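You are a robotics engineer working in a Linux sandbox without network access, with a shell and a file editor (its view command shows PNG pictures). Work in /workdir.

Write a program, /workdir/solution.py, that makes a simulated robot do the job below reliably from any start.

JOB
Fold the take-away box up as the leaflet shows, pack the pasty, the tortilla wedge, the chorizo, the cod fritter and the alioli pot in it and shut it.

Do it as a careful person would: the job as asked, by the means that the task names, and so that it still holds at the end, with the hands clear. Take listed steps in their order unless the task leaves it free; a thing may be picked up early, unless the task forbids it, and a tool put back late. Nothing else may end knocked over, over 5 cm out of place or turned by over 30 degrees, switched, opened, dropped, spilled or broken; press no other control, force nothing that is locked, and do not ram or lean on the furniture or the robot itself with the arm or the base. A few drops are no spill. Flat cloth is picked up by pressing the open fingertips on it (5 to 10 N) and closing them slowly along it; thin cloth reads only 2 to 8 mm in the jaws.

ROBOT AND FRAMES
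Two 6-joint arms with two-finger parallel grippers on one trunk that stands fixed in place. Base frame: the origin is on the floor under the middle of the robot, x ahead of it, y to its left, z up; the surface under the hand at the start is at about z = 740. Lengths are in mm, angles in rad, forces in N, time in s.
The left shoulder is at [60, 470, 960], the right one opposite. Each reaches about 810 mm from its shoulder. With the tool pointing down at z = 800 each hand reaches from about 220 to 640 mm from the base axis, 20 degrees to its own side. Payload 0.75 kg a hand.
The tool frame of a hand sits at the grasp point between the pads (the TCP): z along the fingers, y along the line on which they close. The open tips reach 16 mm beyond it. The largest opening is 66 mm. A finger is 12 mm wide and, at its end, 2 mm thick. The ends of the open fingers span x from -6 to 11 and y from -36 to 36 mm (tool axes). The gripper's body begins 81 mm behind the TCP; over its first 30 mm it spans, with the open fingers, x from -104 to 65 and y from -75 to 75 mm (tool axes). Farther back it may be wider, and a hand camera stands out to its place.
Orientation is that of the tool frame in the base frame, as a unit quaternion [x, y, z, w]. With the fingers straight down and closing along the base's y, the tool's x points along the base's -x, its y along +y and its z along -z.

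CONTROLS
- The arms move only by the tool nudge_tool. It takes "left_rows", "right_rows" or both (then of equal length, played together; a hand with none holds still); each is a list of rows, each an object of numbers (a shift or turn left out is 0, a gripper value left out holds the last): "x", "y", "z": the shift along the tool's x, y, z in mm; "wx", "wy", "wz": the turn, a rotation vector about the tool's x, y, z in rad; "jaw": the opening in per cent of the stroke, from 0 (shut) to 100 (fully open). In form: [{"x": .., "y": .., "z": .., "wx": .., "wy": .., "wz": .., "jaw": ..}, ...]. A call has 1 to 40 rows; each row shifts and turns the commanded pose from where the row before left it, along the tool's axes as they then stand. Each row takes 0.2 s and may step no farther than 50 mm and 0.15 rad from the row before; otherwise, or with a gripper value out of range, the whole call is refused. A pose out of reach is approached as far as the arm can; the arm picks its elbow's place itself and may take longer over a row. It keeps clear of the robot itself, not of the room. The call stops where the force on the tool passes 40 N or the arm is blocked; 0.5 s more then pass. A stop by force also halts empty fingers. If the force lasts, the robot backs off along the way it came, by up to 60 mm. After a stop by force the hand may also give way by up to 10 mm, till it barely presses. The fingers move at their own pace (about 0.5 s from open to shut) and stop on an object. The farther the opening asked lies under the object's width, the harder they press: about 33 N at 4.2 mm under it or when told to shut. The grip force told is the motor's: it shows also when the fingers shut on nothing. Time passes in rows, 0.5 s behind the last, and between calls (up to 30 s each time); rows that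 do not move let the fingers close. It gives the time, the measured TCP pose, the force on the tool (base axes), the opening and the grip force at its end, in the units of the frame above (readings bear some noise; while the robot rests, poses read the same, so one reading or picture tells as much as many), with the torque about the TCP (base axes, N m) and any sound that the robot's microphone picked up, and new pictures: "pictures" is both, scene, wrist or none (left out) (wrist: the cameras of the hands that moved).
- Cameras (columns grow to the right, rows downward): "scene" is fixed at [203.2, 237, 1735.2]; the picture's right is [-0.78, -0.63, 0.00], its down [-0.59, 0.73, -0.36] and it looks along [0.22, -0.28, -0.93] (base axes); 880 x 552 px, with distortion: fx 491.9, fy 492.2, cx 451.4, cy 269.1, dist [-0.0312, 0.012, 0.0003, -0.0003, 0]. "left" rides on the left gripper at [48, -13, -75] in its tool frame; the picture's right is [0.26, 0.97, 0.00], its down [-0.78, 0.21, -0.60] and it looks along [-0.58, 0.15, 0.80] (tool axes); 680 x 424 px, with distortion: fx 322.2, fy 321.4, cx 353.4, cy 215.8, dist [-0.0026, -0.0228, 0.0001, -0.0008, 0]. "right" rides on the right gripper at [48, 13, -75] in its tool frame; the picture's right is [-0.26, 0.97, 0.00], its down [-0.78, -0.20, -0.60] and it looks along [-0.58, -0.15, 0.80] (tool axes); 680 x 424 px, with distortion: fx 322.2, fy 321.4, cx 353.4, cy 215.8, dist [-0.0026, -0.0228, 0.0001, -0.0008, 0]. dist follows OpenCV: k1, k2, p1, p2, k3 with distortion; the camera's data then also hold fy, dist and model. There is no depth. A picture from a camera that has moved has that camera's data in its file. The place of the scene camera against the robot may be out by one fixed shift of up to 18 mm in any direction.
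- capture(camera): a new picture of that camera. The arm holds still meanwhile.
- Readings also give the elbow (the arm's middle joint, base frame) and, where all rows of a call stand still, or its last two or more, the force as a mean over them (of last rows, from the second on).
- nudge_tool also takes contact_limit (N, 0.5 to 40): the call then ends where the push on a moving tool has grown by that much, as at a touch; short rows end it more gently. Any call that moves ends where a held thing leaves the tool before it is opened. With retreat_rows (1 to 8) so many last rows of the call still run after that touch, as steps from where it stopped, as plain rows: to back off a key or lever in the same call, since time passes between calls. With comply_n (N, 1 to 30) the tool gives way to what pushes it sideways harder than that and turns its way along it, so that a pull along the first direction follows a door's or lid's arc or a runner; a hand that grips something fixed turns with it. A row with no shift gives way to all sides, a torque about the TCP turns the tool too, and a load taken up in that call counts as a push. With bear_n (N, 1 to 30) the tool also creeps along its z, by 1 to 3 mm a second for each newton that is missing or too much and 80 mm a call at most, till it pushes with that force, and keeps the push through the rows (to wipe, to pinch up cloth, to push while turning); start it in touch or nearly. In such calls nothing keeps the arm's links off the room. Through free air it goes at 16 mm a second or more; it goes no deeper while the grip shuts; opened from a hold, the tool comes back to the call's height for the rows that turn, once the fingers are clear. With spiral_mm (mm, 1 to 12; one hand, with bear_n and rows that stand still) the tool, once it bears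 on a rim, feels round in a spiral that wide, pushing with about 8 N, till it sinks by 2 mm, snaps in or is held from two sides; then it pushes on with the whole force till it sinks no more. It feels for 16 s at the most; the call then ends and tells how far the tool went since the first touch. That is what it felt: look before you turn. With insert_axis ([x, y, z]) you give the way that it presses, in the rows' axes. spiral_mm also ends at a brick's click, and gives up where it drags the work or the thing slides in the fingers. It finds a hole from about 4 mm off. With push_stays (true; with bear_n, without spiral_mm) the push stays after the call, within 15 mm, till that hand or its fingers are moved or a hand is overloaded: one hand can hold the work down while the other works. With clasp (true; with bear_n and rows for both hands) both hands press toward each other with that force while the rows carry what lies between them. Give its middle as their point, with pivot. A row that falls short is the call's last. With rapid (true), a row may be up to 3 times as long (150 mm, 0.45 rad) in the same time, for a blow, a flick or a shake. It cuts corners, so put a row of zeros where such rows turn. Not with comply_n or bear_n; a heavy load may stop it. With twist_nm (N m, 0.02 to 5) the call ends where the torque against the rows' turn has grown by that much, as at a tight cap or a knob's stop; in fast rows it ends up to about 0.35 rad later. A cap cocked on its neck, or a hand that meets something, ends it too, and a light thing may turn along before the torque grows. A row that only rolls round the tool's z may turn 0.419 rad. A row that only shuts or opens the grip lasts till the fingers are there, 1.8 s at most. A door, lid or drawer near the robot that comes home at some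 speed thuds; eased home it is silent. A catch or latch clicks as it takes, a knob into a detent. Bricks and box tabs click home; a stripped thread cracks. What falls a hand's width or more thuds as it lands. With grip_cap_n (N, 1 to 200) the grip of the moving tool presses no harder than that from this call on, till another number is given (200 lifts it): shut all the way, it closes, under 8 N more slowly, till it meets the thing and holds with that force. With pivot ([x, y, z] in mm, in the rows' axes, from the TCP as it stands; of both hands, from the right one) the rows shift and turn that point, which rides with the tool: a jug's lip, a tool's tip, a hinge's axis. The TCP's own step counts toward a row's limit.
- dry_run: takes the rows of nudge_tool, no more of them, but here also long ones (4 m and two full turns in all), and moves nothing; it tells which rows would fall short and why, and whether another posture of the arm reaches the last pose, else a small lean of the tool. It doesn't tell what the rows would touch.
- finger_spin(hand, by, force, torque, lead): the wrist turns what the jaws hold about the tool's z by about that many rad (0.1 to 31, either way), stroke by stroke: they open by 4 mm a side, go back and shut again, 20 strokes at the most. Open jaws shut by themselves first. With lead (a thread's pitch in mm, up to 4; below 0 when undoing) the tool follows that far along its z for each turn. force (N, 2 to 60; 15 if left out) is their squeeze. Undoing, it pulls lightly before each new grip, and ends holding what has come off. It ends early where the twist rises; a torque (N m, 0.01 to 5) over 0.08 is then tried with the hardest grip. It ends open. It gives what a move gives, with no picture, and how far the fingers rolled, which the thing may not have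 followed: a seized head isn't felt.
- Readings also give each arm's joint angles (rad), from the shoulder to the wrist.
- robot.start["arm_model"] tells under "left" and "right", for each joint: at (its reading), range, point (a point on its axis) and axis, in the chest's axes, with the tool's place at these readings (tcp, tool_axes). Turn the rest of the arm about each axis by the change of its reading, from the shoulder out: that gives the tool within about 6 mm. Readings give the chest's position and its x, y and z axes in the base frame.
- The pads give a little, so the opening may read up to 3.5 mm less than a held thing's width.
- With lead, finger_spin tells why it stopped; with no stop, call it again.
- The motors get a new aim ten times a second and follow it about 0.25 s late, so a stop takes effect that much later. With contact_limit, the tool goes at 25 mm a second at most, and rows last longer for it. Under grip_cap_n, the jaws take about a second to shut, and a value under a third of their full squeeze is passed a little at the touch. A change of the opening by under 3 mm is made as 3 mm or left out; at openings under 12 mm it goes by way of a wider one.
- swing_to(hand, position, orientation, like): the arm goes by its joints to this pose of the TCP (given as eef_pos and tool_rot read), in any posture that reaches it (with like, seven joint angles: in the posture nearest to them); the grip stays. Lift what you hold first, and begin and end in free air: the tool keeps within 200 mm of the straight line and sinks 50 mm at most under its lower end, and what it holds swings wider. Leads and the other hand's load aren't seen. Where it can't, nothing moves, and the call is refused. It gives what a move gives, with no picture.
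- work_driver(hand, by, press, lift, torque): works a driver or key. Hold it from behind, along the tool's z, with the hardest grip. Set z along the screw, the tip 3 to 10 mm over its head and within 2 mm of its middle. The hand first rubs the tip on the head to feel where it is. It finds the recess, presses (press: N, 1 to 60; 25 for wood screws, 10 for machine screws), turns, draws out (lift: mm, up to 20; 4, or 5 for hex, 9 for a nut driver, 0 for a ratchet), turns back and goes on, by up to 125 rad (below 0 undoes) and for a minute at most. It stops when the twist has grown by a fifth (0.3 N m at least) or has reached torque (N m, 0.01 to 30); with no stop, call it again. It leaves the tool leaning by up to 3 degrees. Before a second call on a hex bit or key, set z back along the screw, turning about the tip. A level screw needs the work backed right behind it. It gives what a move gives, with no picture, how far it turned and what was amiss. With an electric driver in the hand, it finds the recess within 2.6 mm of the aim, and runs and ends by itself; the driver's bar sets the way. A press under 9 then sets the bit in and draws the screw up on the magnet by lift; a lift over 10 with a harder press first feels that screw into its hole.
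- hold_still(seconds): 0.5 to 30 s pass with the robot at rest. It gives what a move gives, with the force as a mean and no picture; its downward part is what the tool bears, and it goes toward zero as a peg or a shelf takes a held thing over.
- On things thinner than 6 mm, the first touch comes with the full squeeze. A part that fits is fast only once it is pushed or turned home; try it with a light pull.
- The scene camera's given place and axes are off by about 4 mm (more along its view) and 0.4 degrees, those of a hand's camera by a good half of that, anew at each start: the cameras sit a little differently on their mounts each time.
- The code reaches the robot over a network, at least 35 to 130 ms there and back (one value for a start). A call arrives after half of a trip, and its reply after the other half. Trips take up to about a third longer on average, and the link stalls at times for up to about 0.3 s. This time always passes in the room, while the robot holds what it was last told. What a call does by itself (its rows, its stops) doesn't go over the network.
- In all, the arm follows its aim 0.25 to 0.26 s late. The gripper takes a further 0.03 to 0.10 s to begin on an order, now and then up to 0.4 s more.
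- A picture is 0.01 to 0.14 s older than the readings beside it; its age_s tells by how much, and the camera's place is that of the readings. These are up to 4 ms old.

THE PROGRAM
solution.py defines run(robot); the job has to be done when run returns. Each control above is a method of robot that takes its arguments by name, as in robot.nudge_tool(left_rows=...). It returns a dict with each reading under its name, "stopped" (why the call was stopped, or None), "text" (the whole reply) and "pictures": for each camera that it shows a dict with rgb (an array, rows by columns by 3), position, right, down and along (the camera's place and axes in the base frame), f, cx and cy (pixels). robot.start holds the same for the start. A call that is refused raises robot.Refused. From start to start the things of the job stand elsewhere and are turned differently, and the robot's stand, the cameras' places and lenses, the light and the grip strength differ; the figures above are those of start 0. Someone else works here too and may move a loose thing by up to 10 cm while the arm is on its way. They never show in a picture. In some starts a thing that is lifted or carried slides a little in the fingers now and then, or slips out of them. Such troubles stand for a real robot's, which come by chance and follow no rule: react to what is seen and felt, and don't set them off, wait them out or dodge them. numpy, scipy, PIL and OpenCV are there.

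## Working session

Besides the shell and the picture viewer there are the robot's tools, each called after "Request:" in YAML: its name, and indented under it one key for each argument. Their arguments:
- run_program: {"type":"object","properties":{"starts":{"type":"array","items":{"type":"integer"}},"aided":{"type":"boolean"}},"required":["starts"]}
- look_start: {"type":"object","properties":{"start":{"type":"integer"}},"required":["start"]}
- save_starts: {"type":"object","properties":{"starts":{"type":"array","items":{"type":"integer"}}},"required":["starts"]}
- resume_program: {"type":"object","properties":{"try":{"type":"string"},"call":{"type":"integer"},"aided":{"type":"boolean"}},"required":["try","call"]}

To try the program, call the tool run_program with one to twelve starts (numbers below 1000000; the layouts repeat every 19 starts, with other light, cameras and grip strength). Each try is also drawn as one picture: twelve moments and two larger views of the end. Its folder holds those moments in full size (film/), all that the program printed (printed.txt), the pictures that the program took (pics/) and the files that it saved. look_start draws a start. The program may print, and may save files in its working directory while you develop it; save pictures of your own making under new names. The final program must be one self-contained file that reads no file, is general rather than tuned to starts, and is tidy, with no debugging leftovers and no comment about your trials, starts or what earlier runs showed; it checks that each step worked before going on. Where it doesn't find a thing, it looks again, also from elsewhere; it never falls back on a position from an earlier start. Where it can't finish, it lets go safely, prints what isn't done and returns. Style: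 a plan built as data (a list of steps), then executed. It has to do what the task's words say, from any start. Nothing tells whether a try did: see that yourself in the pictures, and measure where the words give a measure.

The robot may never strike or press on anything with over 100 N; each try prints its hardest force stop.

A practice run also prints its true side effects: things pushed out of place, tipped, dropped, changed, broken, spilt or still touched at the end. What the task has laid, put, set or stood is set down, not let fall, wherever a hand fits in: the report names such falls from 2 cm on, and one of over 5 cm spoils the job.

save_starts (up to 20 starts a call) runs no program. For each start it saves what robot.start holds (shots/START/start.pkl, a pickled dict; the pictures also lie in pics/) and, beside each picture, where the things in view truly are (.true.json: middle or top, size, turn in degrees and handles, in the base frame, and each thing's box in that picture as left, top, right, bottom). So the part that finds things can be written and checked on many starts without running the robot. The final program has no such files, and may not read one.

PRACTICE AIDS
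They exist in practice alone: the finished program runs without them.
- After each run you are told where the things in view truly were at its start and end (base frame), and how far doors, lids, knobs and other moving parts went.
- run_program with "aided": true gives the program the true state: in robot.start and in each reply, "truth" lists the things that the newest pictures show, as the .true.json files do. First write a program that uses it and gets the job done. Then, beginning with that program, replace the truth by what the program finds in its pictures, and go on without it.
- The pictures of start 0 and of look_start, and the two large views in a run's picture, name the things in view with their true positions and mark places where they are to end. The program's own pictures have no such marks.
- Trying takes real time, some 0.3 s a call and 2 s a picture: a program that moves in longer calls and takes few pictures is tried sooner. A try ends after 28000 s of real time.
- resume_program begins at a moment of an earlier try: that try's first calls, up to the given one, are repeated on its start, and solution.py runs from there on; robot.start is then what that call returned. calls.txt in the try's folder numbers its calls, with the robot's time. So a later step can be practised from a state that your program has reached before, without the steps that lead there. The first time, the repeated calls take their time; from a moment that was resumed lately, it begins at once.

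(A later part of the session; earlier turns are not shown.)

```bash
cd /workdir; wc -l dev/*.py; cat b.sh
```

```text
   252 dev/arm.py
   121 dev/bench.py
    92 dev/box.py
    68 dev/cal1.py
    40 dev/cal2.py
    30 dev/cal3.py
    64 dev/close.py
   150 dev/ctl.py
    57 dev/dbg.py
    20 dev/e1.py
    17 dev/e10.py
    10 dev/e11.py
    20 dev/e2.py
    30 dev/e3.py
    36 dev/e4.py
    31 dev/e5.py
    21 dev/e6.py
    26 dev/e7.py
    29 dev/e8.py
    22 dev/e9.py
    26 dev/e_cal.py
    20 dev/e_servo.py
    31 dev/e_shape.py
     9 dev/f1.py
    24 dev/f2.py
    14 dev/f3.py
    13 dev/f4.py
    36 dev/fake.py
   305 dev/fold.py
   132 dev/fold_old.py
    70 dev/kin.py
    12 dev/lg.py
   152 dev/lid.py
   172 dev/pack.py
    89 dev/plan.py
    18 dev/s1.py
    34 dev/s2.py
    25 dev/s3.py
    21 dev/s4.py
    24 dev/s5.py
    29 dev/s6.py
   260 dev/see.py
    24 dev/servo.py
    28 dev/servo2.py
     6 dev/shp.py
    40 dev/srch.py
     8 dev/t1.py
    38 dev/tips.py
    12 dev/v1.py
    25 dev/v2.py
    15 dev/v3.py
    13 dev/v4.py
  2861 total
#!/bin/bash
# ./b.sh [RUN STEP] ; UNTIL=step
cd /workdir/dev; cat arm.py ctl.py box.py see.py bench.py fold.py lid.py pack.py close.py plan.py dbg.py > ../solution.py
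echo "RESUME=('$1','$2'); UNTIL='$UNTIL'" >> ../solution.py
if [ -n "$1" ]; then python3 -c "
import pickle; m=pickle.load(open('/workdir/runs/$1/marks.pkl','rb')); k=[n for n in m if '$2' in n][0]; print(k,'call',pickle.loads(m[k])['n'])"; fi
```

```bash
cd /workdir; cat dev/arm.py dev/ctl.py
```

```text
"""Folds the take-away box, packs the five foods in it and shuts it."""
import copy
import itertools
import re
from typing import Callable, NamedTuple

import cv2
import numpy as np
from scipy.ndimage import map_coordinates
from scipy.optimize import least_squares
from scipy.spatial.transform import Rotation

# ---------------------------------------------------------------- geometry

EX, EY, EZ = np.eye(3)
TABLE = 740.0
rad = np.radians


class Trouble(Exception):
    """A step can't be done."""


def vec(*v):
    return np.array(v, float)


def unit(v):
    return np.asarray(v, float) / np.linalg.norm(v)


def turn(v):
    return cv2.Rodrigues(np.asarray(v, float))[0]


def turn_vector(R):
    return Rotation.from_matrix(R).as_rotvec()


def rx(a):
    c, s = np.cos(a), np.sin(a)
    return np.array([[1, 0, 0], [0, c, -s], [0, s, c]])


def ry(a):
    c, s = np.cos(a), np.sin(a)
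    return np.array([[c, 0, s], [0, 1, 0], [-s, 0, c]])


def rz(a):
    c, s = np.cos(a), np.sin(a)
    return np.array([[c, -s, 0], [s, c, 0], [0, 0, 1]])


def wrap(a):
    return (a + np.pi) % (2 * np.pi) - np.pi


def block_distance(points, low, high):
    return np.linalg.norm(np.maximum(np.maximum(low - points, points - high), 0), axis=-1)


def axes(z, y):
    """Tool axes with the fingers along z, closing as nearly along y as may be."""
    z = unit(z)
    y = unit(np.asarray(y, float) - z * np.dot(y, z))
    return np.stack([np.cross(y, z), y, z], 1)


def hand(closing, lean=0.0, toward=0.0):
    """Tool axes, in degrees: pointing down and closing along one bearing, then pointed toward another."""
    upright = axes(-EZ, rz(rad(closing)) @ EX)
    return turn(-(rz(rad(toward)) @ EY) * rad(lean)) @ upright


def camera_place(picture):
    """The place and axes (right, down, along) that are given with a picture."""
    u, _, v = np.linalg.svd(np.transpose([picture["right"], picture["down"], picture["along"]]))
    return vec(*picture["position"]), u @ v


# ---------------------------------------------------------------- the arms

JOINT_RANGE = np.array([[-3.054, 3.054], [-1.815, 1.2217], [0.035, 3.107],
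                        [-3.054, 3.054], [-1.8326, 2.199], [-3.054, 3.054]])
UPPER_ARM, FOREARM, WRIST_TO_TCP = vec(59.55, 0, 300), 300.0, 199.7
COMPLIANCE = vec(7.6, 3.2, 3.0, 14, 4.5, 30) / 1000  # rad per N m
OPEN = 66.0


def fingertip(finger, gap):
    """Middle of a fingertip's inner edge in the tool frame; finger is -1, 1, or 0 for the point between."""
    return vec(4.2, finger * max(gap / 2 - 0.4, 0), 16)


def hand_balls(gap):
    """Balls that enclose the hand, in the tool frame: middle and radius."""
    fingers = [(x, side * (gap / 2 + y), z, r) for side in (-1, 1)
               for x, y, z, r in ((4, 2, 11, 6), (4, 5, -4, 11), (2, 9, -26, 17), (0, 12, -55, 23))]
    body = [(0, y, -103, 30) for y in (-48, 0, 48)] + [(48, y, -80, 22) for y in (-15, 15)]
    return np.array(fingers + body + [(-45, 0, -108, 30), (-78, 0, -108, 28), (0, 0, -150, 40)], float)


class Pose(NamedTuple):
    """A point of the tool (local) is to be at this point, with these axes and this opening, and to push so hard."""
    point: np.ndarray
    axes: np.ndarray
    local: np.ndarray = fingertip(0, 0)
    gap: float = None
    push: np.ndarray = np.zeros(3)


class Arm:
    """One arm: its kinematics, how it differs from its readings, and how it trails its command."""

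    def __init__(self, side, reply):
        self.side = side
        model = reply["arm_model"][side]
        self.shoulder = vec(*model["point"][1]) + np.round(reply["chest position"], -1)
        self.signs = vec(-1, 1, 1, -1, 1, -1) if side == "left" else np.ones(6)
        self.errors = np.zeros(15)  # joint offsets, shift of the base, shift and turn of the camera
        self.read(reply)
        self.take_command(self.q)
        (p, R), (lens, view) = self.forward(self.q), camera_place(reply["pictures"][side])
        self.mount = R.T @ (lens - p), R.T @ view

    def read(self, reply):
        self.gap = reply[self.side + "_finger_gap"]
        self.force = vec(*reply[self.side + "_wrist_force"])
        R = Rotation.from_quat(reply[self.side + "_tool_rot"]).as_matrix()
        listed = vec(*reply[self.side + "_joint angles"])[[0, 1, 3, 4, 5, 6]] * self.signs
        q = self.inverse(vec(*reply[self.side + "_eef_pos"]), R, listed[4] < 0)
        self.q = q if q is not None and np.abs(q - listed).max() < 0.03 else listed

    def chain(self, q):
        """Points on the six axes, their directions, and the tool's pose."""
        waist = rz(q[0])
        upper = waist @ ry(q[1])
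        fore = upper @ ry(q[2])
        rolled = fore @ rz(q[3])
        R = rolled @ ry(q[4]) @ rz(q[5])
        elbow = self.shoulder + upper @ UPPER_ARM
        wrist = elbow + fore[:, 2] * FOREARM
        points = [self.shoulder, self.shoulder, elbow, wrist, wrist, wrist]
        directions = [EZ, waist[:, 1], waist[:, 1], fore[:, 2], rolled[:, 1], R[:, 2]]
        return points, directions, wrist + R[:, 2] * WRIST_TO_TCP, R

    def forward(self, q):
        return self.chain(q)[2:]

    def inverse(self, p, R, flipped=False):
        w = p - R[:, 2] * WRIST_TO_TCP - self.shoulder
        length, crook = np.linalg.norm(UPPER_ARM), np.arctan2(UPPER_ARM[0], UPPER_ARM[2])
        cosine = (w @ w - length ** 2 - FOREARM ** 2) / (2 * length * FOREARM)
        if abs(cosine) > 1:
            return None
        bend = np.arccos(cosine)
        q0 = np.arctan2(w[1], w[0])
        q1 = (np.arctan2(np.hypot(w[0], w[1]), w[2]) - crook
              - np.arctan2(FOREARM * np.sin(bend), length + FOREARM * cosine))
        M = (rz(q0) @ ry(q1 + bend + crook)).T @ R
        q3, q4, q5 = np.arctan2(M[1, 2], M[0, 2]), np.arccos(np.clip(M[2, 2], -1, 1)), np.arctan2(M[2, 1], -M[2, 0])
        if flipped:
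            q3, q4, q5 = wrap(q3 + np.pi), -q4, wrap(q5 + np.pi)
        return vec(q0, q1, bend + crook, q3, q4, q5)

    def pose(self, q=None, errors=None):
        """Where the tool truly is at these readings."""
        e = self.errors if errors is None else errors
        p, R = self.forward((self.q if q is None else q) + e[:6])
        return p + e[6:9], R

    def lens(self, errors=None):
        """Where the hand's camera truly sits in the tool frame."""
        e = self.errors if errors is None else errors
        return self.mount[0] + e[9:12], turn(e[12:15]) @ self.mount[1]

    def camera(self, q=None, errors=None):
        (p, R), (lens, view) = self.pose(q, errors), self.lens(errors)
        return p + R @ lens, R @ view

    def point(self, local):
        p, R = self.pose()
        return p + R @ local

    def balls(self, q, gap):
        points, _, p, R = self.chain(q + self.errors[:6])
        local = hand_balls(gap)
        middles = np.vstack([p + local[:, :3] @ R.T, np.linspace(points[3], points[2], 5)])
        return middles + self.errors[6:9], np.r_[local[:, 3], [40] * 5]

    def solve(self, p, R):
        """The readings that put the tool truly there, or None where the joints can't do it."""
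        q = self.inverse(p - self.errors[6:9], R)
        if q is None:
            return None
        q = q - self.errors[:6]
        inside = np.minimum(q - JOINT_RANGE[:, 0], JOINT_RANGE[:, 1] - q).min() > 0.04
        return q if inside and q[2] > 0.35 and q[4] > 0.12 else None

    def reach(self, p, R):
        q = self.solve(p, R)
        if q is None:
            raise Trouble(f"the {self.side} hand can't reach {np.round(p)}")
        return q

    def posture(self, pose):
        return self.solve(pose.point - pose.axes @ pose.local, pose.axes)

    def lag(self, q):
        """Reading minus command, per joint, while it turns forward and while it turns backward."""
        points, directions, _, R = self.chain(q)
        elbow, wrist = points[2], points[3]
        masses = [(0.79, 0.3 * self.shoulder + 0.7 * elbow), (0.73, 0.37 * elbow + 0.63 * wrist),
                  (0.72, wrist + 91 * R[:, 2] - 12 * R[:, 0])]
        out = np.cross(directions[1], EZ)
        shoulder = sum(m * (c - self.shoulder) @ out for m, c in masses) * 9.81e-3
        bend = sum(m * (c - elbow) @ out for m, c in masses[1:]) * 9.81e-3
        roll = 0.08 * np.cross(masses[2][1] - wrist, -EZ) @ directions[3]
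        return (vec(-3, 1.5 + 0.5 * shoulder, -4 + bend, roll - 3, -3.8, -2.5) / 1000,
                vec(3, 4 + 4.25 * shoulder, -1.2 + 5.9 * max(bend, 0), roll + 3, 3.8, 2.5) / 1000)

    def strain(self, q, point, push):
        """How far the joints give when the tool pushes at this point."""
        points, directions = self.chain(q)[:2]
        return COMPLIANCE * [d @ np.cross(point - a, push) / 1000 for a, d in zip(points, directions)]

    def plan(self, q, point=None, push=np.zeros(3)):
        """The joint command under which the soft joints run on to these readings and push so hard."""
        strained = q if point is None else q + self.strain(q, point, push)
        self.heading = np.clip(self.heading + (strained - self.strained) / 0.003, 0, 1)
        self.aim, self.strained, self.pushed_at, self.push = q, strained, point, push
        ahead, behind = self.lag(strained)
        return strained - behind + self.heading * (behind - ahead)

    def take_command(self, q):
        """Notes a joint command that was reached by other means than a known path."""
        ahead, behind = self.lag(q)
        self.command, self.aim, self.strained, self.pushed_at, self.push = q, self.q, self.q, None, np.zeros(3)
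        self.heading = np.clip((behind - (self.q - q)) / (behind - ahead), 0, 1)

    def step(self, command):
        """The shift and turn from the present command to this one, in the tool's axes."""
        (p, R), (P, Q) = self.forward(self.command), self.forward(command)
        return R.T @ (P - p), turn_vector(R.T @ Q)

    def row(self, command, gap):
        row = dict(zip(("x", "y", "z", "wx", "wy", "wz"), map(float, np.concatenate(self.step(command)))))
        if gap is not None:
            row["jaw"] = float(np.clip(gap / OPEN * 100, 0, 100))
        self.command = command
        return row


STAND = vec(-400, -900, 0), vec(170, 900, 833)
FOOD_TOP = TABLE + 37


class Rig:
    """The robot: moves its arms and takes its pictures."""

    def __init__(self, robot):
        self.robot = robot
        self.arms = {side: Arm(side, robot.start) for side in ("left", "right")}
        self.left, self.right = self.arms.values()
        self.reply, self.clicks = robot.start, 0
        self.far = 590.0  # the table is known to be free up to this x, and the leaflet behind it leans back
        self.tray = -80.0  # the food stands to the right of this y

    def call(self, name, **arguments):
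        self.reply = getattr(self.robot, name)(**arguments)
        self.clicks += str(self.reply.get("heard")).count("click")
        for arm in self.arms.values():
            arm.read(self.reply)
        return self.reply

    def anchor(self, arm):
        """Gives the arm an absolute command where it stands, so that the rows have a known origin."""
        q = arm.q - sum(arm.lag(arm.q)) / 2
        p, R = arm.forward(q)
        like = np.insert(q * arm.signs, 2, 0.0)
        self.call("swing_to", hand=arm.side, position=p.tolist(), like=like.tolist(),
                  orientation=Rotation.from_matrix(R).as_quat().tolist())
        arm.take_command(q)

    def play(self, paths, loose=False, **options):
        """Runs each arm along its path of (joint readings, point that pushes, push, opening).

        With loose, it is no mishap that the card slips from between the fingers.
        """
        first, last = 0, len(next(iter(paths.values())))
        while first < last:
            rows, marks = {arm: [] for arm in paths}, []
            while first < last and len(marks) < 37:
                commands = {arm: arm.plan(*path[first][:3]) for arm, path in paths.items()}
                sizes = [np.linalg.norm(arm.step(command), axis=1) / (47, 0.14) for arm, command in commands.items()]
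                count = int(np.max(sizes)) + 1
                for arm, command in commands.items():
                    rows[arm] += [arm.row(q, paths[arm][first][3]) for q in np.linspace(arm.command, command, count + 1)[1:]]
                marks += [first] * count
                first += 1
            reply = self.call("nudge_tool", **{arm.side + "_rows": rows[arm] for arm in paths}, **options)
            stop = reply["stopped"] or next((reply[key] for key in reply if "out of reach" in key), None)
            if not stop:
                continue
            idle = {arm: [(arm.aim, arm.pushed_at, arm.push, None)] * 2 for arm in self.arms.values() if arm not in paths}
            for arm in self.arms.values():  # a stop drops the commands of both arms
                self.anchor(arm)
            if idle:
                self.play(idle, loose=True)
            if not (loose and "left the tool" in stop):
                raise Trouble(stop)
            row = re.search(r"row (\d+)", stop)
            first = marks[min(int(row[1]), len(marks)) - 1 if row else 0]

    def together(self, moves, step=20.0, **options):
        """Moves each tool straight through its poses, in step with the other."""
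        paths = {arm: [] for arm in moves}
        now = {arm: (*arm.pose(arm.aim), arm.push) for arm in moves}
        for poses in zip(*moves.values()):
            count = 1
            for (p, R, before), (target, Q, local, _, push) in zip(now.values(), poses):
                count = max(count, np.linalg.norm(target - p - R @ local) / step, np.linalg.norm(push - before) / 7,
                            np.linalg.norm(turn_vector(R.T @ Q)) * max(150 / step, 9))
            count = int(np.ceil(count))
            for arm, (target, Q, local, gap, push) in zip(moves, poses):
                p, R, before = now[arm]
                start, swing = p + R @ local, turn_vector(R.T @ Q)
                for t in np.arange(1, count + 1) / count:
                    S, point, force = R @ turn(swing * t), start + (target - start) * t, before + (push - before) * t
                    q = arm.reach(point - S @ local, S)
                    paths[arm].append((q, point, force, gap))
                now[arm] = target - Q @ local, Q, push
        self.play(paths, **options)

    def line(self, arm, poses, **options):
        self.together({arm: poses}, **options)

    def clearance(self, arm, gap, box, fingers=True):
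        """A function that tells, for a list of postures, how far the arm keeps from all that is known to be there."""
        other = self.right if arm is self.left else self.left
        middles, radii = other.balls(other.q, other.gap)
        card = box.distances() if box else None

        def measure(postures):
            points, sizes = map(np.concatenate, zip(*(arm.balls(q, gap) for q in postures)))
            behind = np.maximum(self.far - points[:, 0] + 0.36 * (points[:, 2] - TABLE), self.tray - points[:, 1])
            rooms = [points[:, 2] - TABLE, behind * 0.94,
                     block_distance(points, *STAND), block_distance(points, vec(200, -450, 0), vec(700, self.tray, FOOD_TOP)),
                     (np.linalg.norm(points[:, None] - middles, axis=2) - radii).min(1),
                     block_distance(points, arm.shoulder - 130 * EZ, arm.shoulder + 30 * EZ) - 100]
            room = np.min(rooms + ([card(points)] if card else []), 0) - sizes
            return room.reshape(len(postures), -1)[:, 0 if fingers else 8:].min(1)

        return measure

    def ease(self, arm, poses):
        """How far these poses keep from the arm's limits and from obstacles: 1 is ample, and under 0 won't do."""
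        path = [arm.posture(pose) for pose in poses]
        if any(q is None for q in path):
            return -np.inf
        q = np.array(path)
        limits = np.minimum(q - JOINT_RANGE[:, 0], JOINT_RANGE[:, 1] - q).min()
        return min(limits / 0.2, (q[:, 2].min() - 0.35) / 0.2, (q[:, 4].min() - 0.15) / 0.3,
                   (0.8 - np.abs(np.diff(q, axis=0)).max(initial=0)) / 0.3, self.clearance(arm, 30, None, False)(q).min() / 20)

    def travel(self, arm, pose, box):
        """Goes through free air, joint by joint evenly, and by way of other postures where something is in the way."""
        start, goal = arm.aim, arm.reach(pose.point - pose.axes @ pose.local, pose.axes)
        measure = self.clearance(arm, max(arm.gap, pose.gap or 0), box)
        ends = measure([start, goal])

        def postures(vias):
            corners, path = [start, *vias, goal], []
            for a, b in zip(corners, corners[1:]):
                count = int(np.ceil(max(np.abs(b - a)[:3].sum() / 0.07, np.abs(b - a)[3:].sum() / 0.1, 1)))
                path += list(np.linspace(a, b, count + 1)[1:])
            return path

        def shortfall(path):
            rows = np.arange(1, len(path) + 1)
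            wanted = np.minimum(np.minimum(ends[0] - 2 + 2 * rows, ends[1] - 2 + 2 * (len(path) - rows)), 35)
            return (wanted - measure(path)).max()

        def drawn(q):
            p, R = arm.pose(q)
            ways = [arm.solve(p + up * EZ - back * R[:, 2], R) for up, back in ((50, 0), (110, 0), (0, 60), (170, 0))]
            return [way for way in ways if way is not None] + [q - lift * vec(0, 1, 0, 0, 0, 0) for lift in (0.2, 0.4)]

        firsts, lasts = drawn(start), drawn(goal)
        routes = [[]] + [[q] for q in firsts + lasts] + [[a, b] for a in firsts for b in lasts]
        routes += [[a, (a + b) / 2 - vec(0, lift, 0, 0, 0, 0), b] for a in firsts for b in lasts for lift in (0.25, 0.5)]
        best, least = None, np.inf
        for path in sorted(map(postures, routes), key=len):
            short = shortfall(path) if np.min(path, 0)[1] > -1.2 else np.inf
            if short < least:
                best, least = path, short
            if least <= 0:
                break
        if least > 25:
            raise Trouble(f"the {arm.side} hand finds no free way")
        self.play({arm: [(q, None, np.zeros(3), pose.gap) for q in best]})
```

```bash
cd /workdir; cat dev/box.py dev/see.py
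```

```text
# ---------------------------------------------------------------- the box

CARD = 3.0


def mirrored(half):
    return half + [(-x, y) for x, y in reversed(half)]


def blank_panels():
    """Each panel of the flat blank: its parent, a point on its crease, the way out from there, and its outline.

    The origin is the middle of the floor; y points to the front wall and x to the far side.
    """
    panels = {
        "floor": (None, (0, 0), (0, 1), mirrored([(96.5, 101.5), (96.5, -101.5)])),
        "front": ("floor", (0, 101.5), (0, 1), mirrored([(97, 149.5), (97, 101.5)])),
        "rim": ("front", (0, 149.5), (0, 1), mirrored([(93, 156.3), (93, 149.5)])),
        "liner": ("rim", (0, 156.3), (0, 1),
                  mirrored([(37, 203), (38, 206), (70, 206), (71, 203), (91, 203), (93, 156.3)])),
        "back": ("floor", (0, -101.5), (0, -1), mirrored([(96.5, -101.5), (96.5, -149.5)])),
        "lid": ("back", (0, -149.5), (0, -1), mirrored([(92, -149.5), (92, -342.5)])),
        "flap": ("lid", (0, -342.5), (0, -1), mirrored([(89, -342.5), (76, -382.5)])),
    }
    paired = {
        "side": ("floor", (96.5, 0), (1, 0), [(96.5, 100), (144.5, 100), (144.5, -100), (96.5, -100)]),
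        "front ear": ("side", (121, 98), (0, 1), [(99, 158), (133, 158), (143, 138), (143, 98), (99, 98)]),
        "back ear": ("side", (121, -98), (0, -1), [(99, -98), (143, -98), (143, -134), (133, -154), (99, -154)]),
        "wing": ("lid", (92, -255), (1, 0),
                 [(92, -154), (105, -160.5), (116, -171), (132, -198), (132, -321), (92, -337)]),
    }
    for where, sign in (("near ", -1), ("far ", 1)):
        for name, (parent, point, out, outline) in paired.items():
            flip = vec(sign, 1)
            panels[where + name] = (where + parent if parent in paired else parent, flip * point, flip * out,
                                    (flip * outline)[::sign])
    return {name: (parent, vec(*point, CARD / 2), vec(*out, 0), np.array(outline, float))
            for name, (parent, point, out, outline) in panels.items()}


PANELS = blank_panels()


class Box:
    """Where the floor of the box is, and how far each crease is folded, in degrees."""

    def __init__(self, p, R, folds=None):
        self.p, self.R, self.folds = p, R, dict(folds or {})
        self.frames = {"floor": (p, R)}

    @property
    def yaw(self):
        return np.degrees(np.arctan2(self.R[1, 0], self.R[0, 0]))

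    def lying(self, x, y, yaw):
        return Box(vec(x, y, TABLE), rz(rad(yaw)), self.folds)

    def folded(self, folds):
        return Box(self.p, self.R, {**self.folds, **folds})

    def tipped(self, point, axis, angle):
        """The box turned as a whole about a line of its own."""
        R = self.R @ turn(axis * rad(angle))
        return Box(self.p + (self.R - R) @ point, R, self.folds)

    def frame(self, panel="floor"):
        """The shift and turn that take this panel from the flat drawing to its place."""
        if panel not in self.frames:
            parent, point, out, _ = PANELS[panel]
            p, R = self.frame(parent)
            fold = turn(vec(out[1], -out[0], 0) * rad(self.folds.get(panel, 0)))
            self.frames[panel] = p + R @ (point - fold @ point), R @ fold
        return self.frames[panel]

    def place(self, point, panel="floor"):
        p, R = self.frame(panel)
        return p + np.asarray(point, float) @ R.T

    def distances(self):
        """A function that tells how far points are from the card."""
        slabs = [(*self.frame(name), outline.min(0), outline.max(0)) for name, (*_, outline) in PANELS.items()]

        def measure(points):
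            nearest = np.full(len(points), np.inf)
            for p, R, low, high in slabs:
                local = (points - p) @ R
                nearest = np.minimum(nearest, block_distance(local, np.r_[low, 0], np.r_[high, CARD]))
            return nearest

        return measure


# ---------------------------------------------------------------- seeing

def table_colour(picture):
    rgb = np.reshape(picture["rgb"], (-1, 3))
    return np.median(rgb[rgb[:, 2] >= np.percentile(rgb[:, 2], 94)], 0)


class View:
    """A picture, sorted into card and table, and the true place of its camera; white is how that camera shows the table."""

    def __init__(self, picture, place, white):
        self.place = place
        self.focal, self.centre = vec(picture["f"], picture.get("fy", picture["f"])), vec(picture["cx"], picture["cy"])
        self.distortion = picture.get("dist", np.zeros(5))
        rgb = cv2.GaussianBlur(np.asarray(picture["rgb"], np.float32), (0, 0), 0.7)
        self.colour = rgb / np.float32(white * max(table_colour(picture)[2] / white[2], 0.75))
        smooth = cv2.GaussianBlur(self.colour, (0, 0), 1.0)
        self.light = smooth.mean(2)
        self.tint = (smooth[..., 0] - smooth[..., 2]) / (smooth.sum(2) + 0.03)
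        card = (self.tint > 0.07) & (self.tint < 0.3) & (self.light > 0.16)
        self.kind = card * np.float32(1) - ((self.tint < 0.055) & (self.light > 0.45))  # card 1, table -1, else 0

    def moved(self, place):
        view = copy.copy(self)
        view.place = place
        return view

    def project(self, points):
        """The pixels of these points; those that lie far out of view are drawn in toward it."""
        local = (points - self.place[0]) @ self.place[1]
        xy = local[..., :2] / np.maximum(local[..., 2:], 10)
        r2 = np.minimum((xy ** 2).sum(-1, keepdims=True), 2.0)
        k1, k2, p1, p2, k3 = self.distortion
        skew = 2 * (xy @ vec(p2, p1))[..., None] * xy + r2 * vec(p2, p1)
        return (xy * (1 + r2 * (k1 + r2 * (k2 + r2 * k3))) + skew) * self.focal + self.centre

    def ground(self, pixels, height):
        """The points at this height that these pixels show."""
        matrix = np.array([[self.focal[0], 0, self.centre[0]], [0, self.focal[1], self.centre[1]], [0, 0, 1]])
        xy = cv2.undistortPoints(np.reshape(pixels, (-1, 1, 2)).astype(float), matrix, vec(*self.distortion))[:, 0]
        rays = np.c_[xy, np.ones(len(xy))] @ self.place[1].T
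        return self.place[0] + rays * (height - self.place[0][2]) / rays[:, 2:]


def sample(image, pixels):
    return map_coordinates(image, [pixels[..., 1], pixels[..., 0]], order=1)


def rim_points():
    """Points round each panel of the flat blank, on both faces: the panel's number, the point, and its edge's way."""
    found = []
    for number, (*_, outline) in enumerate(PANELS.values()):
        for a, b in zip(outline, np.roll(outline, -1, 0)):
            length = np.linalg.norm(b - a)
            way = (b - a) / max(length, 1)
            found += [[number, *(a + way * t), 0, *way, 0] for t in np.arange(4, length - 3, 6)]
    found = np.array(found)
    return np.tile(found[:, 0].astype(int), 2), np.vstack([found[:, 1:4], found[:, 1:4] + CARD * EZ]), np.tile(found[:, 4:], (2, 1))


RIM_PANEL, RIM_POINT, RIM_WAY = rim_points()


def rim_places(box, which, along=0.0):
    shifts, turns = map(np.array, zip(*map(box.frame, PANELS)))
    panels = RIM_PANEL[which]
    return shifts[panels] + np.einsum("nij,nj->ni", turns[panels], RIM_POINT[which] + along * RIM_WAY[which])


class Edges(NamedTuple):
    """Rim points of the box, their pixels in a picture, and the outward normals there."""
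    which: np.ndarray
    pixels: np.ndarray
    normals: np.ndarray

    def misfit(self, view, box):
        return ((view.project(rim_places(box, self.which)) - self.pixels) * self.normals).sum(1)


def outline(view, box):
    """Where the box ought to stand out against its background."""
    mask = np.zeros(view.kind.shape, np.float32)
    for name, (*_, corners) in PANELS.items():
        for z in (0, CARD):
            pixels = view.project(box.place(np.c_[corners, np.full(len(corners), z)], name))
            cv2.fillPoly(mask, [np.round(np.clip(pixels, -3000, 3000) * 8).astype(np.int32)], 1, shift=3)
    which = np.arange(len(RIM_PANEL))
    pixels = view.project(rim_places(box, which))
    ways = view.project(rim_places(box, which, 1.0)) - pixels
    normals = ways[:, ::-1] * (1, -1) / (np.linalg.norm(ways, axis=1)[:, None] + 1e-9)
    normals *= np.where(sample(mask, pixels + 5 * normals) > sample(mask, pixels - 5 * normals), -1, 1)[:, None]
    outermost = ((pixels - np.roll(pixels, len(pixels) // 2, 0)) * normals).sum(1) >= 0
    free = sum(sample(mask, pixels + k * normals) for k in (2.5, 5, 8)) < 0.2
    framed = ((pixels > 6) & (pixels < np.subtract(mask.shape[::-1], 7))).all(1)
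    keep = outermost & free & framed & (sample(mask, pixels - 4 * normals) > 0.9)
    return Edges(which[keep], pixels[keep], normals[keep])


def strongest_step(score, pixels, normals, reach):
    """For profiles taken every half pixel along the normals: which have a peak, and at which pixel."""
    offsets = np.arange(-reach, reach + 0.1, 0.5)
    k = np.clip((score * (1 - 0.6 * np.abs(offsets) / reach)).argmax(1), 1, len(offsets) - 2)
    before, peak, after = (score[np.arange(len(k)), k + d] for d in (-1, 0, 1))
    fine = np.clip(0.5 * (before - after) / np.minimum(before - 2 * peak + after, -1e-6), -1, 1)
    return np.minimum(before, after) > 0, pixels + normals * (offsets[k] + fine / 2)[:, None]


def profiles(image, pixels, normals, reach, shift):
    return sample(image, pixels[:, None] + normals[:, None] * (np.arange(-reach, reach + 0.1, 0.5) + shift)[:, None])


def find_edges(view, box, reach):
    """The steps from card to table that lie within reach of the box's outline, in pixels."""
    which, pixels, normals = outline(view, box)

    def along(image, shift):
        return profiles(image, pixels, normals, reach, shift)

    blue = view.colour[..., 2]
    step = along(blue, 0.7) - along(blue, -0.7) + along(view.tint, -1) - along(view.tint, 1)
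    good, pixels = strongest_step(step * (along(view.kind, -3.5) > 0.5) * (along(view.kind, 3) < -0.5), pixels, normals, reach)
    return Edges(which[good], pixels[good], normals[good])


def settle(residuals, x, spread, scale):
    """Robust least squares for values that are thought to lie within their spread of zero. Also gives their new spread."""
    for _ in range(4):
        r = residuals(x)
        slopes = np.transpose([residuals(x + d) - r for d in np.diag(spread) / 1000]) * 1000
        weights = 0.25 / (scale ** 2 + r ** 2)
        doubt = np.linalg.inv(slopes.T @ (slopes * weights[:, None]) + np.eye(len(x)))
        x = x - spread * (doubt @ (slopes.T @ (weights * r) + x / spread))
    return x, spread * np.sqrt(np.diag(doubt))


def align(state, spread, reaches):
    """Fits the values for which state gives the box and the views of it, from coarse to fine."""
    x = np.zeros(len(spread))
    for reach in reaches:
        box, views = state(x)
        found = [find_edges(view, box, reach) for view in views]

        def residuals(values):
            box, views = state(values)
            return np.concatenate([edges.misfit(view, box) for edges, view in zip(found, views)])

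        x, left = settle(residuals, x, spread, reach / 6)
    return x, left, found


def agreement(view, box):
    """How many points of the outline the picture bears out, and how many it belies."""
    _, pixels, normals = outline(view, box)
    inside, outside = sample(view.kind, pixels - 4 * normals), sample(view.kind, pixels + 4 * normals)
    return np.sum((inside > 0.5) & (outside < -0.5)), np.sum((inside < -0.5) | (outside > 0.5))


def search(views, box, reach, turns):
    """The box shifted within reach and turned to where its outline parts card from table best."""
    span = np.arange(-reach, reach + 1, 10.0)
    shifts = np.stack(np.meshgrid(span, span, [0.0]), -1).reshape(-1, 1, 3)
    scores = np.zeros((len(turns), len(shifts)))
    for view in views:
        which, pixels, normals = (values[::4] for values in outline(view, box))
        points = rim_places(box, which)
        depth = (points - view.place[0]) @ view.place[1][:, 2:]
        across = normals @ view.place[1][:, :2].T * (depth > 0)
        for k, angle in enumerate(turns):
            for side in (-1, 1):
                probes = box.p + (points + 9 * side * across - box.p) @ rz(rad(angle)).T
                scores[k] -= side * sample(view.kind, view.project(probes + shifts)).sum(1)
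    k, i = np.unravel_index(scores.argmax(), scores.shape)
    return Box(box.p + shifts[i, 0], rz(rad(turns[k])) @ box.R, box.folds)


def fit_box(views, box, loose):
    """The box as the views show it, and how unsure each fold still is; loose tells that of some folds beforehand."""
    names = [name for name in PANELS if name in box.folds or name in loose]

    def state(x):
        folds = {name: box.folds.get(name, 0) + change for name, change in zip(names, x[3:])}
        return Box(box.p + vec(x[0], x[1], 0), rz(rad(x[2])) @ box.R, folds), views

    x, left, _ = align(state, vec(12, 12, 4, *(loose.get(name, 2) for name in names)), (30, 18, 10, 5, 3))
    return state(x)[0], dict(zip(names, left[3:]))


def fit_camera(view, box, shift, swing):
    """The view with its camera put where the flat blank shows it to be, and the edges that show it."""
    p, R = view.place

    def state(x):
        return box, [view.moved((p + x[:3], turn(x[3:]) @ R))]

    x, _, (edges,) = align(state, np.repeat((shift, swing), 3), [r for r in (50, 35, 20, 10, 5, 3) if r <= swing * 1000 + 14])
    return state(x)[1][0], edges


def finger_rims():
    """Points on the edges of the open fingers that a hand's camera sees, with the edges' ways and the fingers' middles."""
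    points, ways, middles = [], [], []
    for side in (-1, 1):
        y = fingertip(1, OPEN)[1]
        for start, way, count in (((-0.6, y, 16), (-0.354, 0.096, -1), 16), ((-0.6, y, 16), (0.53, 0, 0), 8),
                                  ((8.9, y + 2.9, 16), (0.21, 0.4, -1), 16)):
            points += [(vec(*start) + 2 * k * vec(*way)) * (1, side, 1) for k in range(1, count + 1)]
            ways += [vec(*way) * (1, side, 1)] * count
            middles += [vec(3.5, side * y, 0)] * count
    return np.array(points), np.array(ways), np.array(middles)


def finger_misfit(arm, views):
    """A function that tells, for errors of the arm, how far the fingers would show from where they do."""
    points, ways, middles = finger_rims()
    light = np.mean([view.colour.mean(2) for view in views], 0)

    def misfit(errors):
        return ((views[0].moved(arm.lens(errors)).project(points) - found) * normals).sum(1)[good]

    errors = np.zeros(len(ARM_SPREAD))
    for reach in (16, 8, 3):
        view = views[0].moved(arm.lens(errors))
        pixels = view.project(points)
        normals = (view.project(points + ways) - pixels)[:, ::-1] * (1, -1)
        normals *= (np.sign(((pixels - view.project(middles)) * normals).sum(1)) / np.linalg.norm(normals, axis=1))[:, None]
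        step = profiles(light, pixels, normals, reach, 0.7) - profiles(light, pixels, normals, reach, -0.7)
        good, found = strongest_step(step * (step > 0.03) * (profiles(light, pixels, normals, reach, -3) < 0.3), pixels, normals, reach)
        errors = settle(misfit, errors, ARM_SPREAD, reach / 6)[0]
    return misfit


ARM_SPREAD = vec(0.02, 0.01, 0.01, 0.04, 0.04, 0.04, 6, 6, 6, 2.5, 2.5, 2.5, 0.004, 0.004, 0.004)


def fit_arm(arm, sights, box, unsure):
    """The arm's errors and the blank's place that explain the sights (readings, view, edges), and what they leave over."""
    fingers = finger_misfit(arm, [view for _, view, _ in sights])

    def blank(x):
        return Box(box.p + vec(x[-3], x[-2], 0), rz(rad(x[-1])) @ box.R)

    def outlines(x):
        return np.concatenate([edges.misfit(view.moved(arm.camera(q, x)), blank(x)) for q, view, edges in sights])

    x = np.r_[arm.errors, 0, 0, 0]
    for scale in (20, 4, 1.5):
        x = settle(lambda x: np.r_[outlines(x), fingers(x) * 2 * scale], x, np.r_[ARM_SPREAD, vec(15, 15, 1) * unsure], scale)[0]
    return x[:-3], blank(x), np.percentile(np.abs(outlines(x)), 75)


def scan_fold(views, box, panel):
    """The box with this crease at the angle that the views bear out best, or as it is if they bear that out as well."""

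    def merit(shape):
        return sum(borne - 2 * belied for borne, belied in (agreement(view, shape) for view in views))

    best = max((box.folded({panel: angle}) for angle in range(0, 110, 8)), key=merit)
    return best if merit(best) > merit(box) + 6 else box
```

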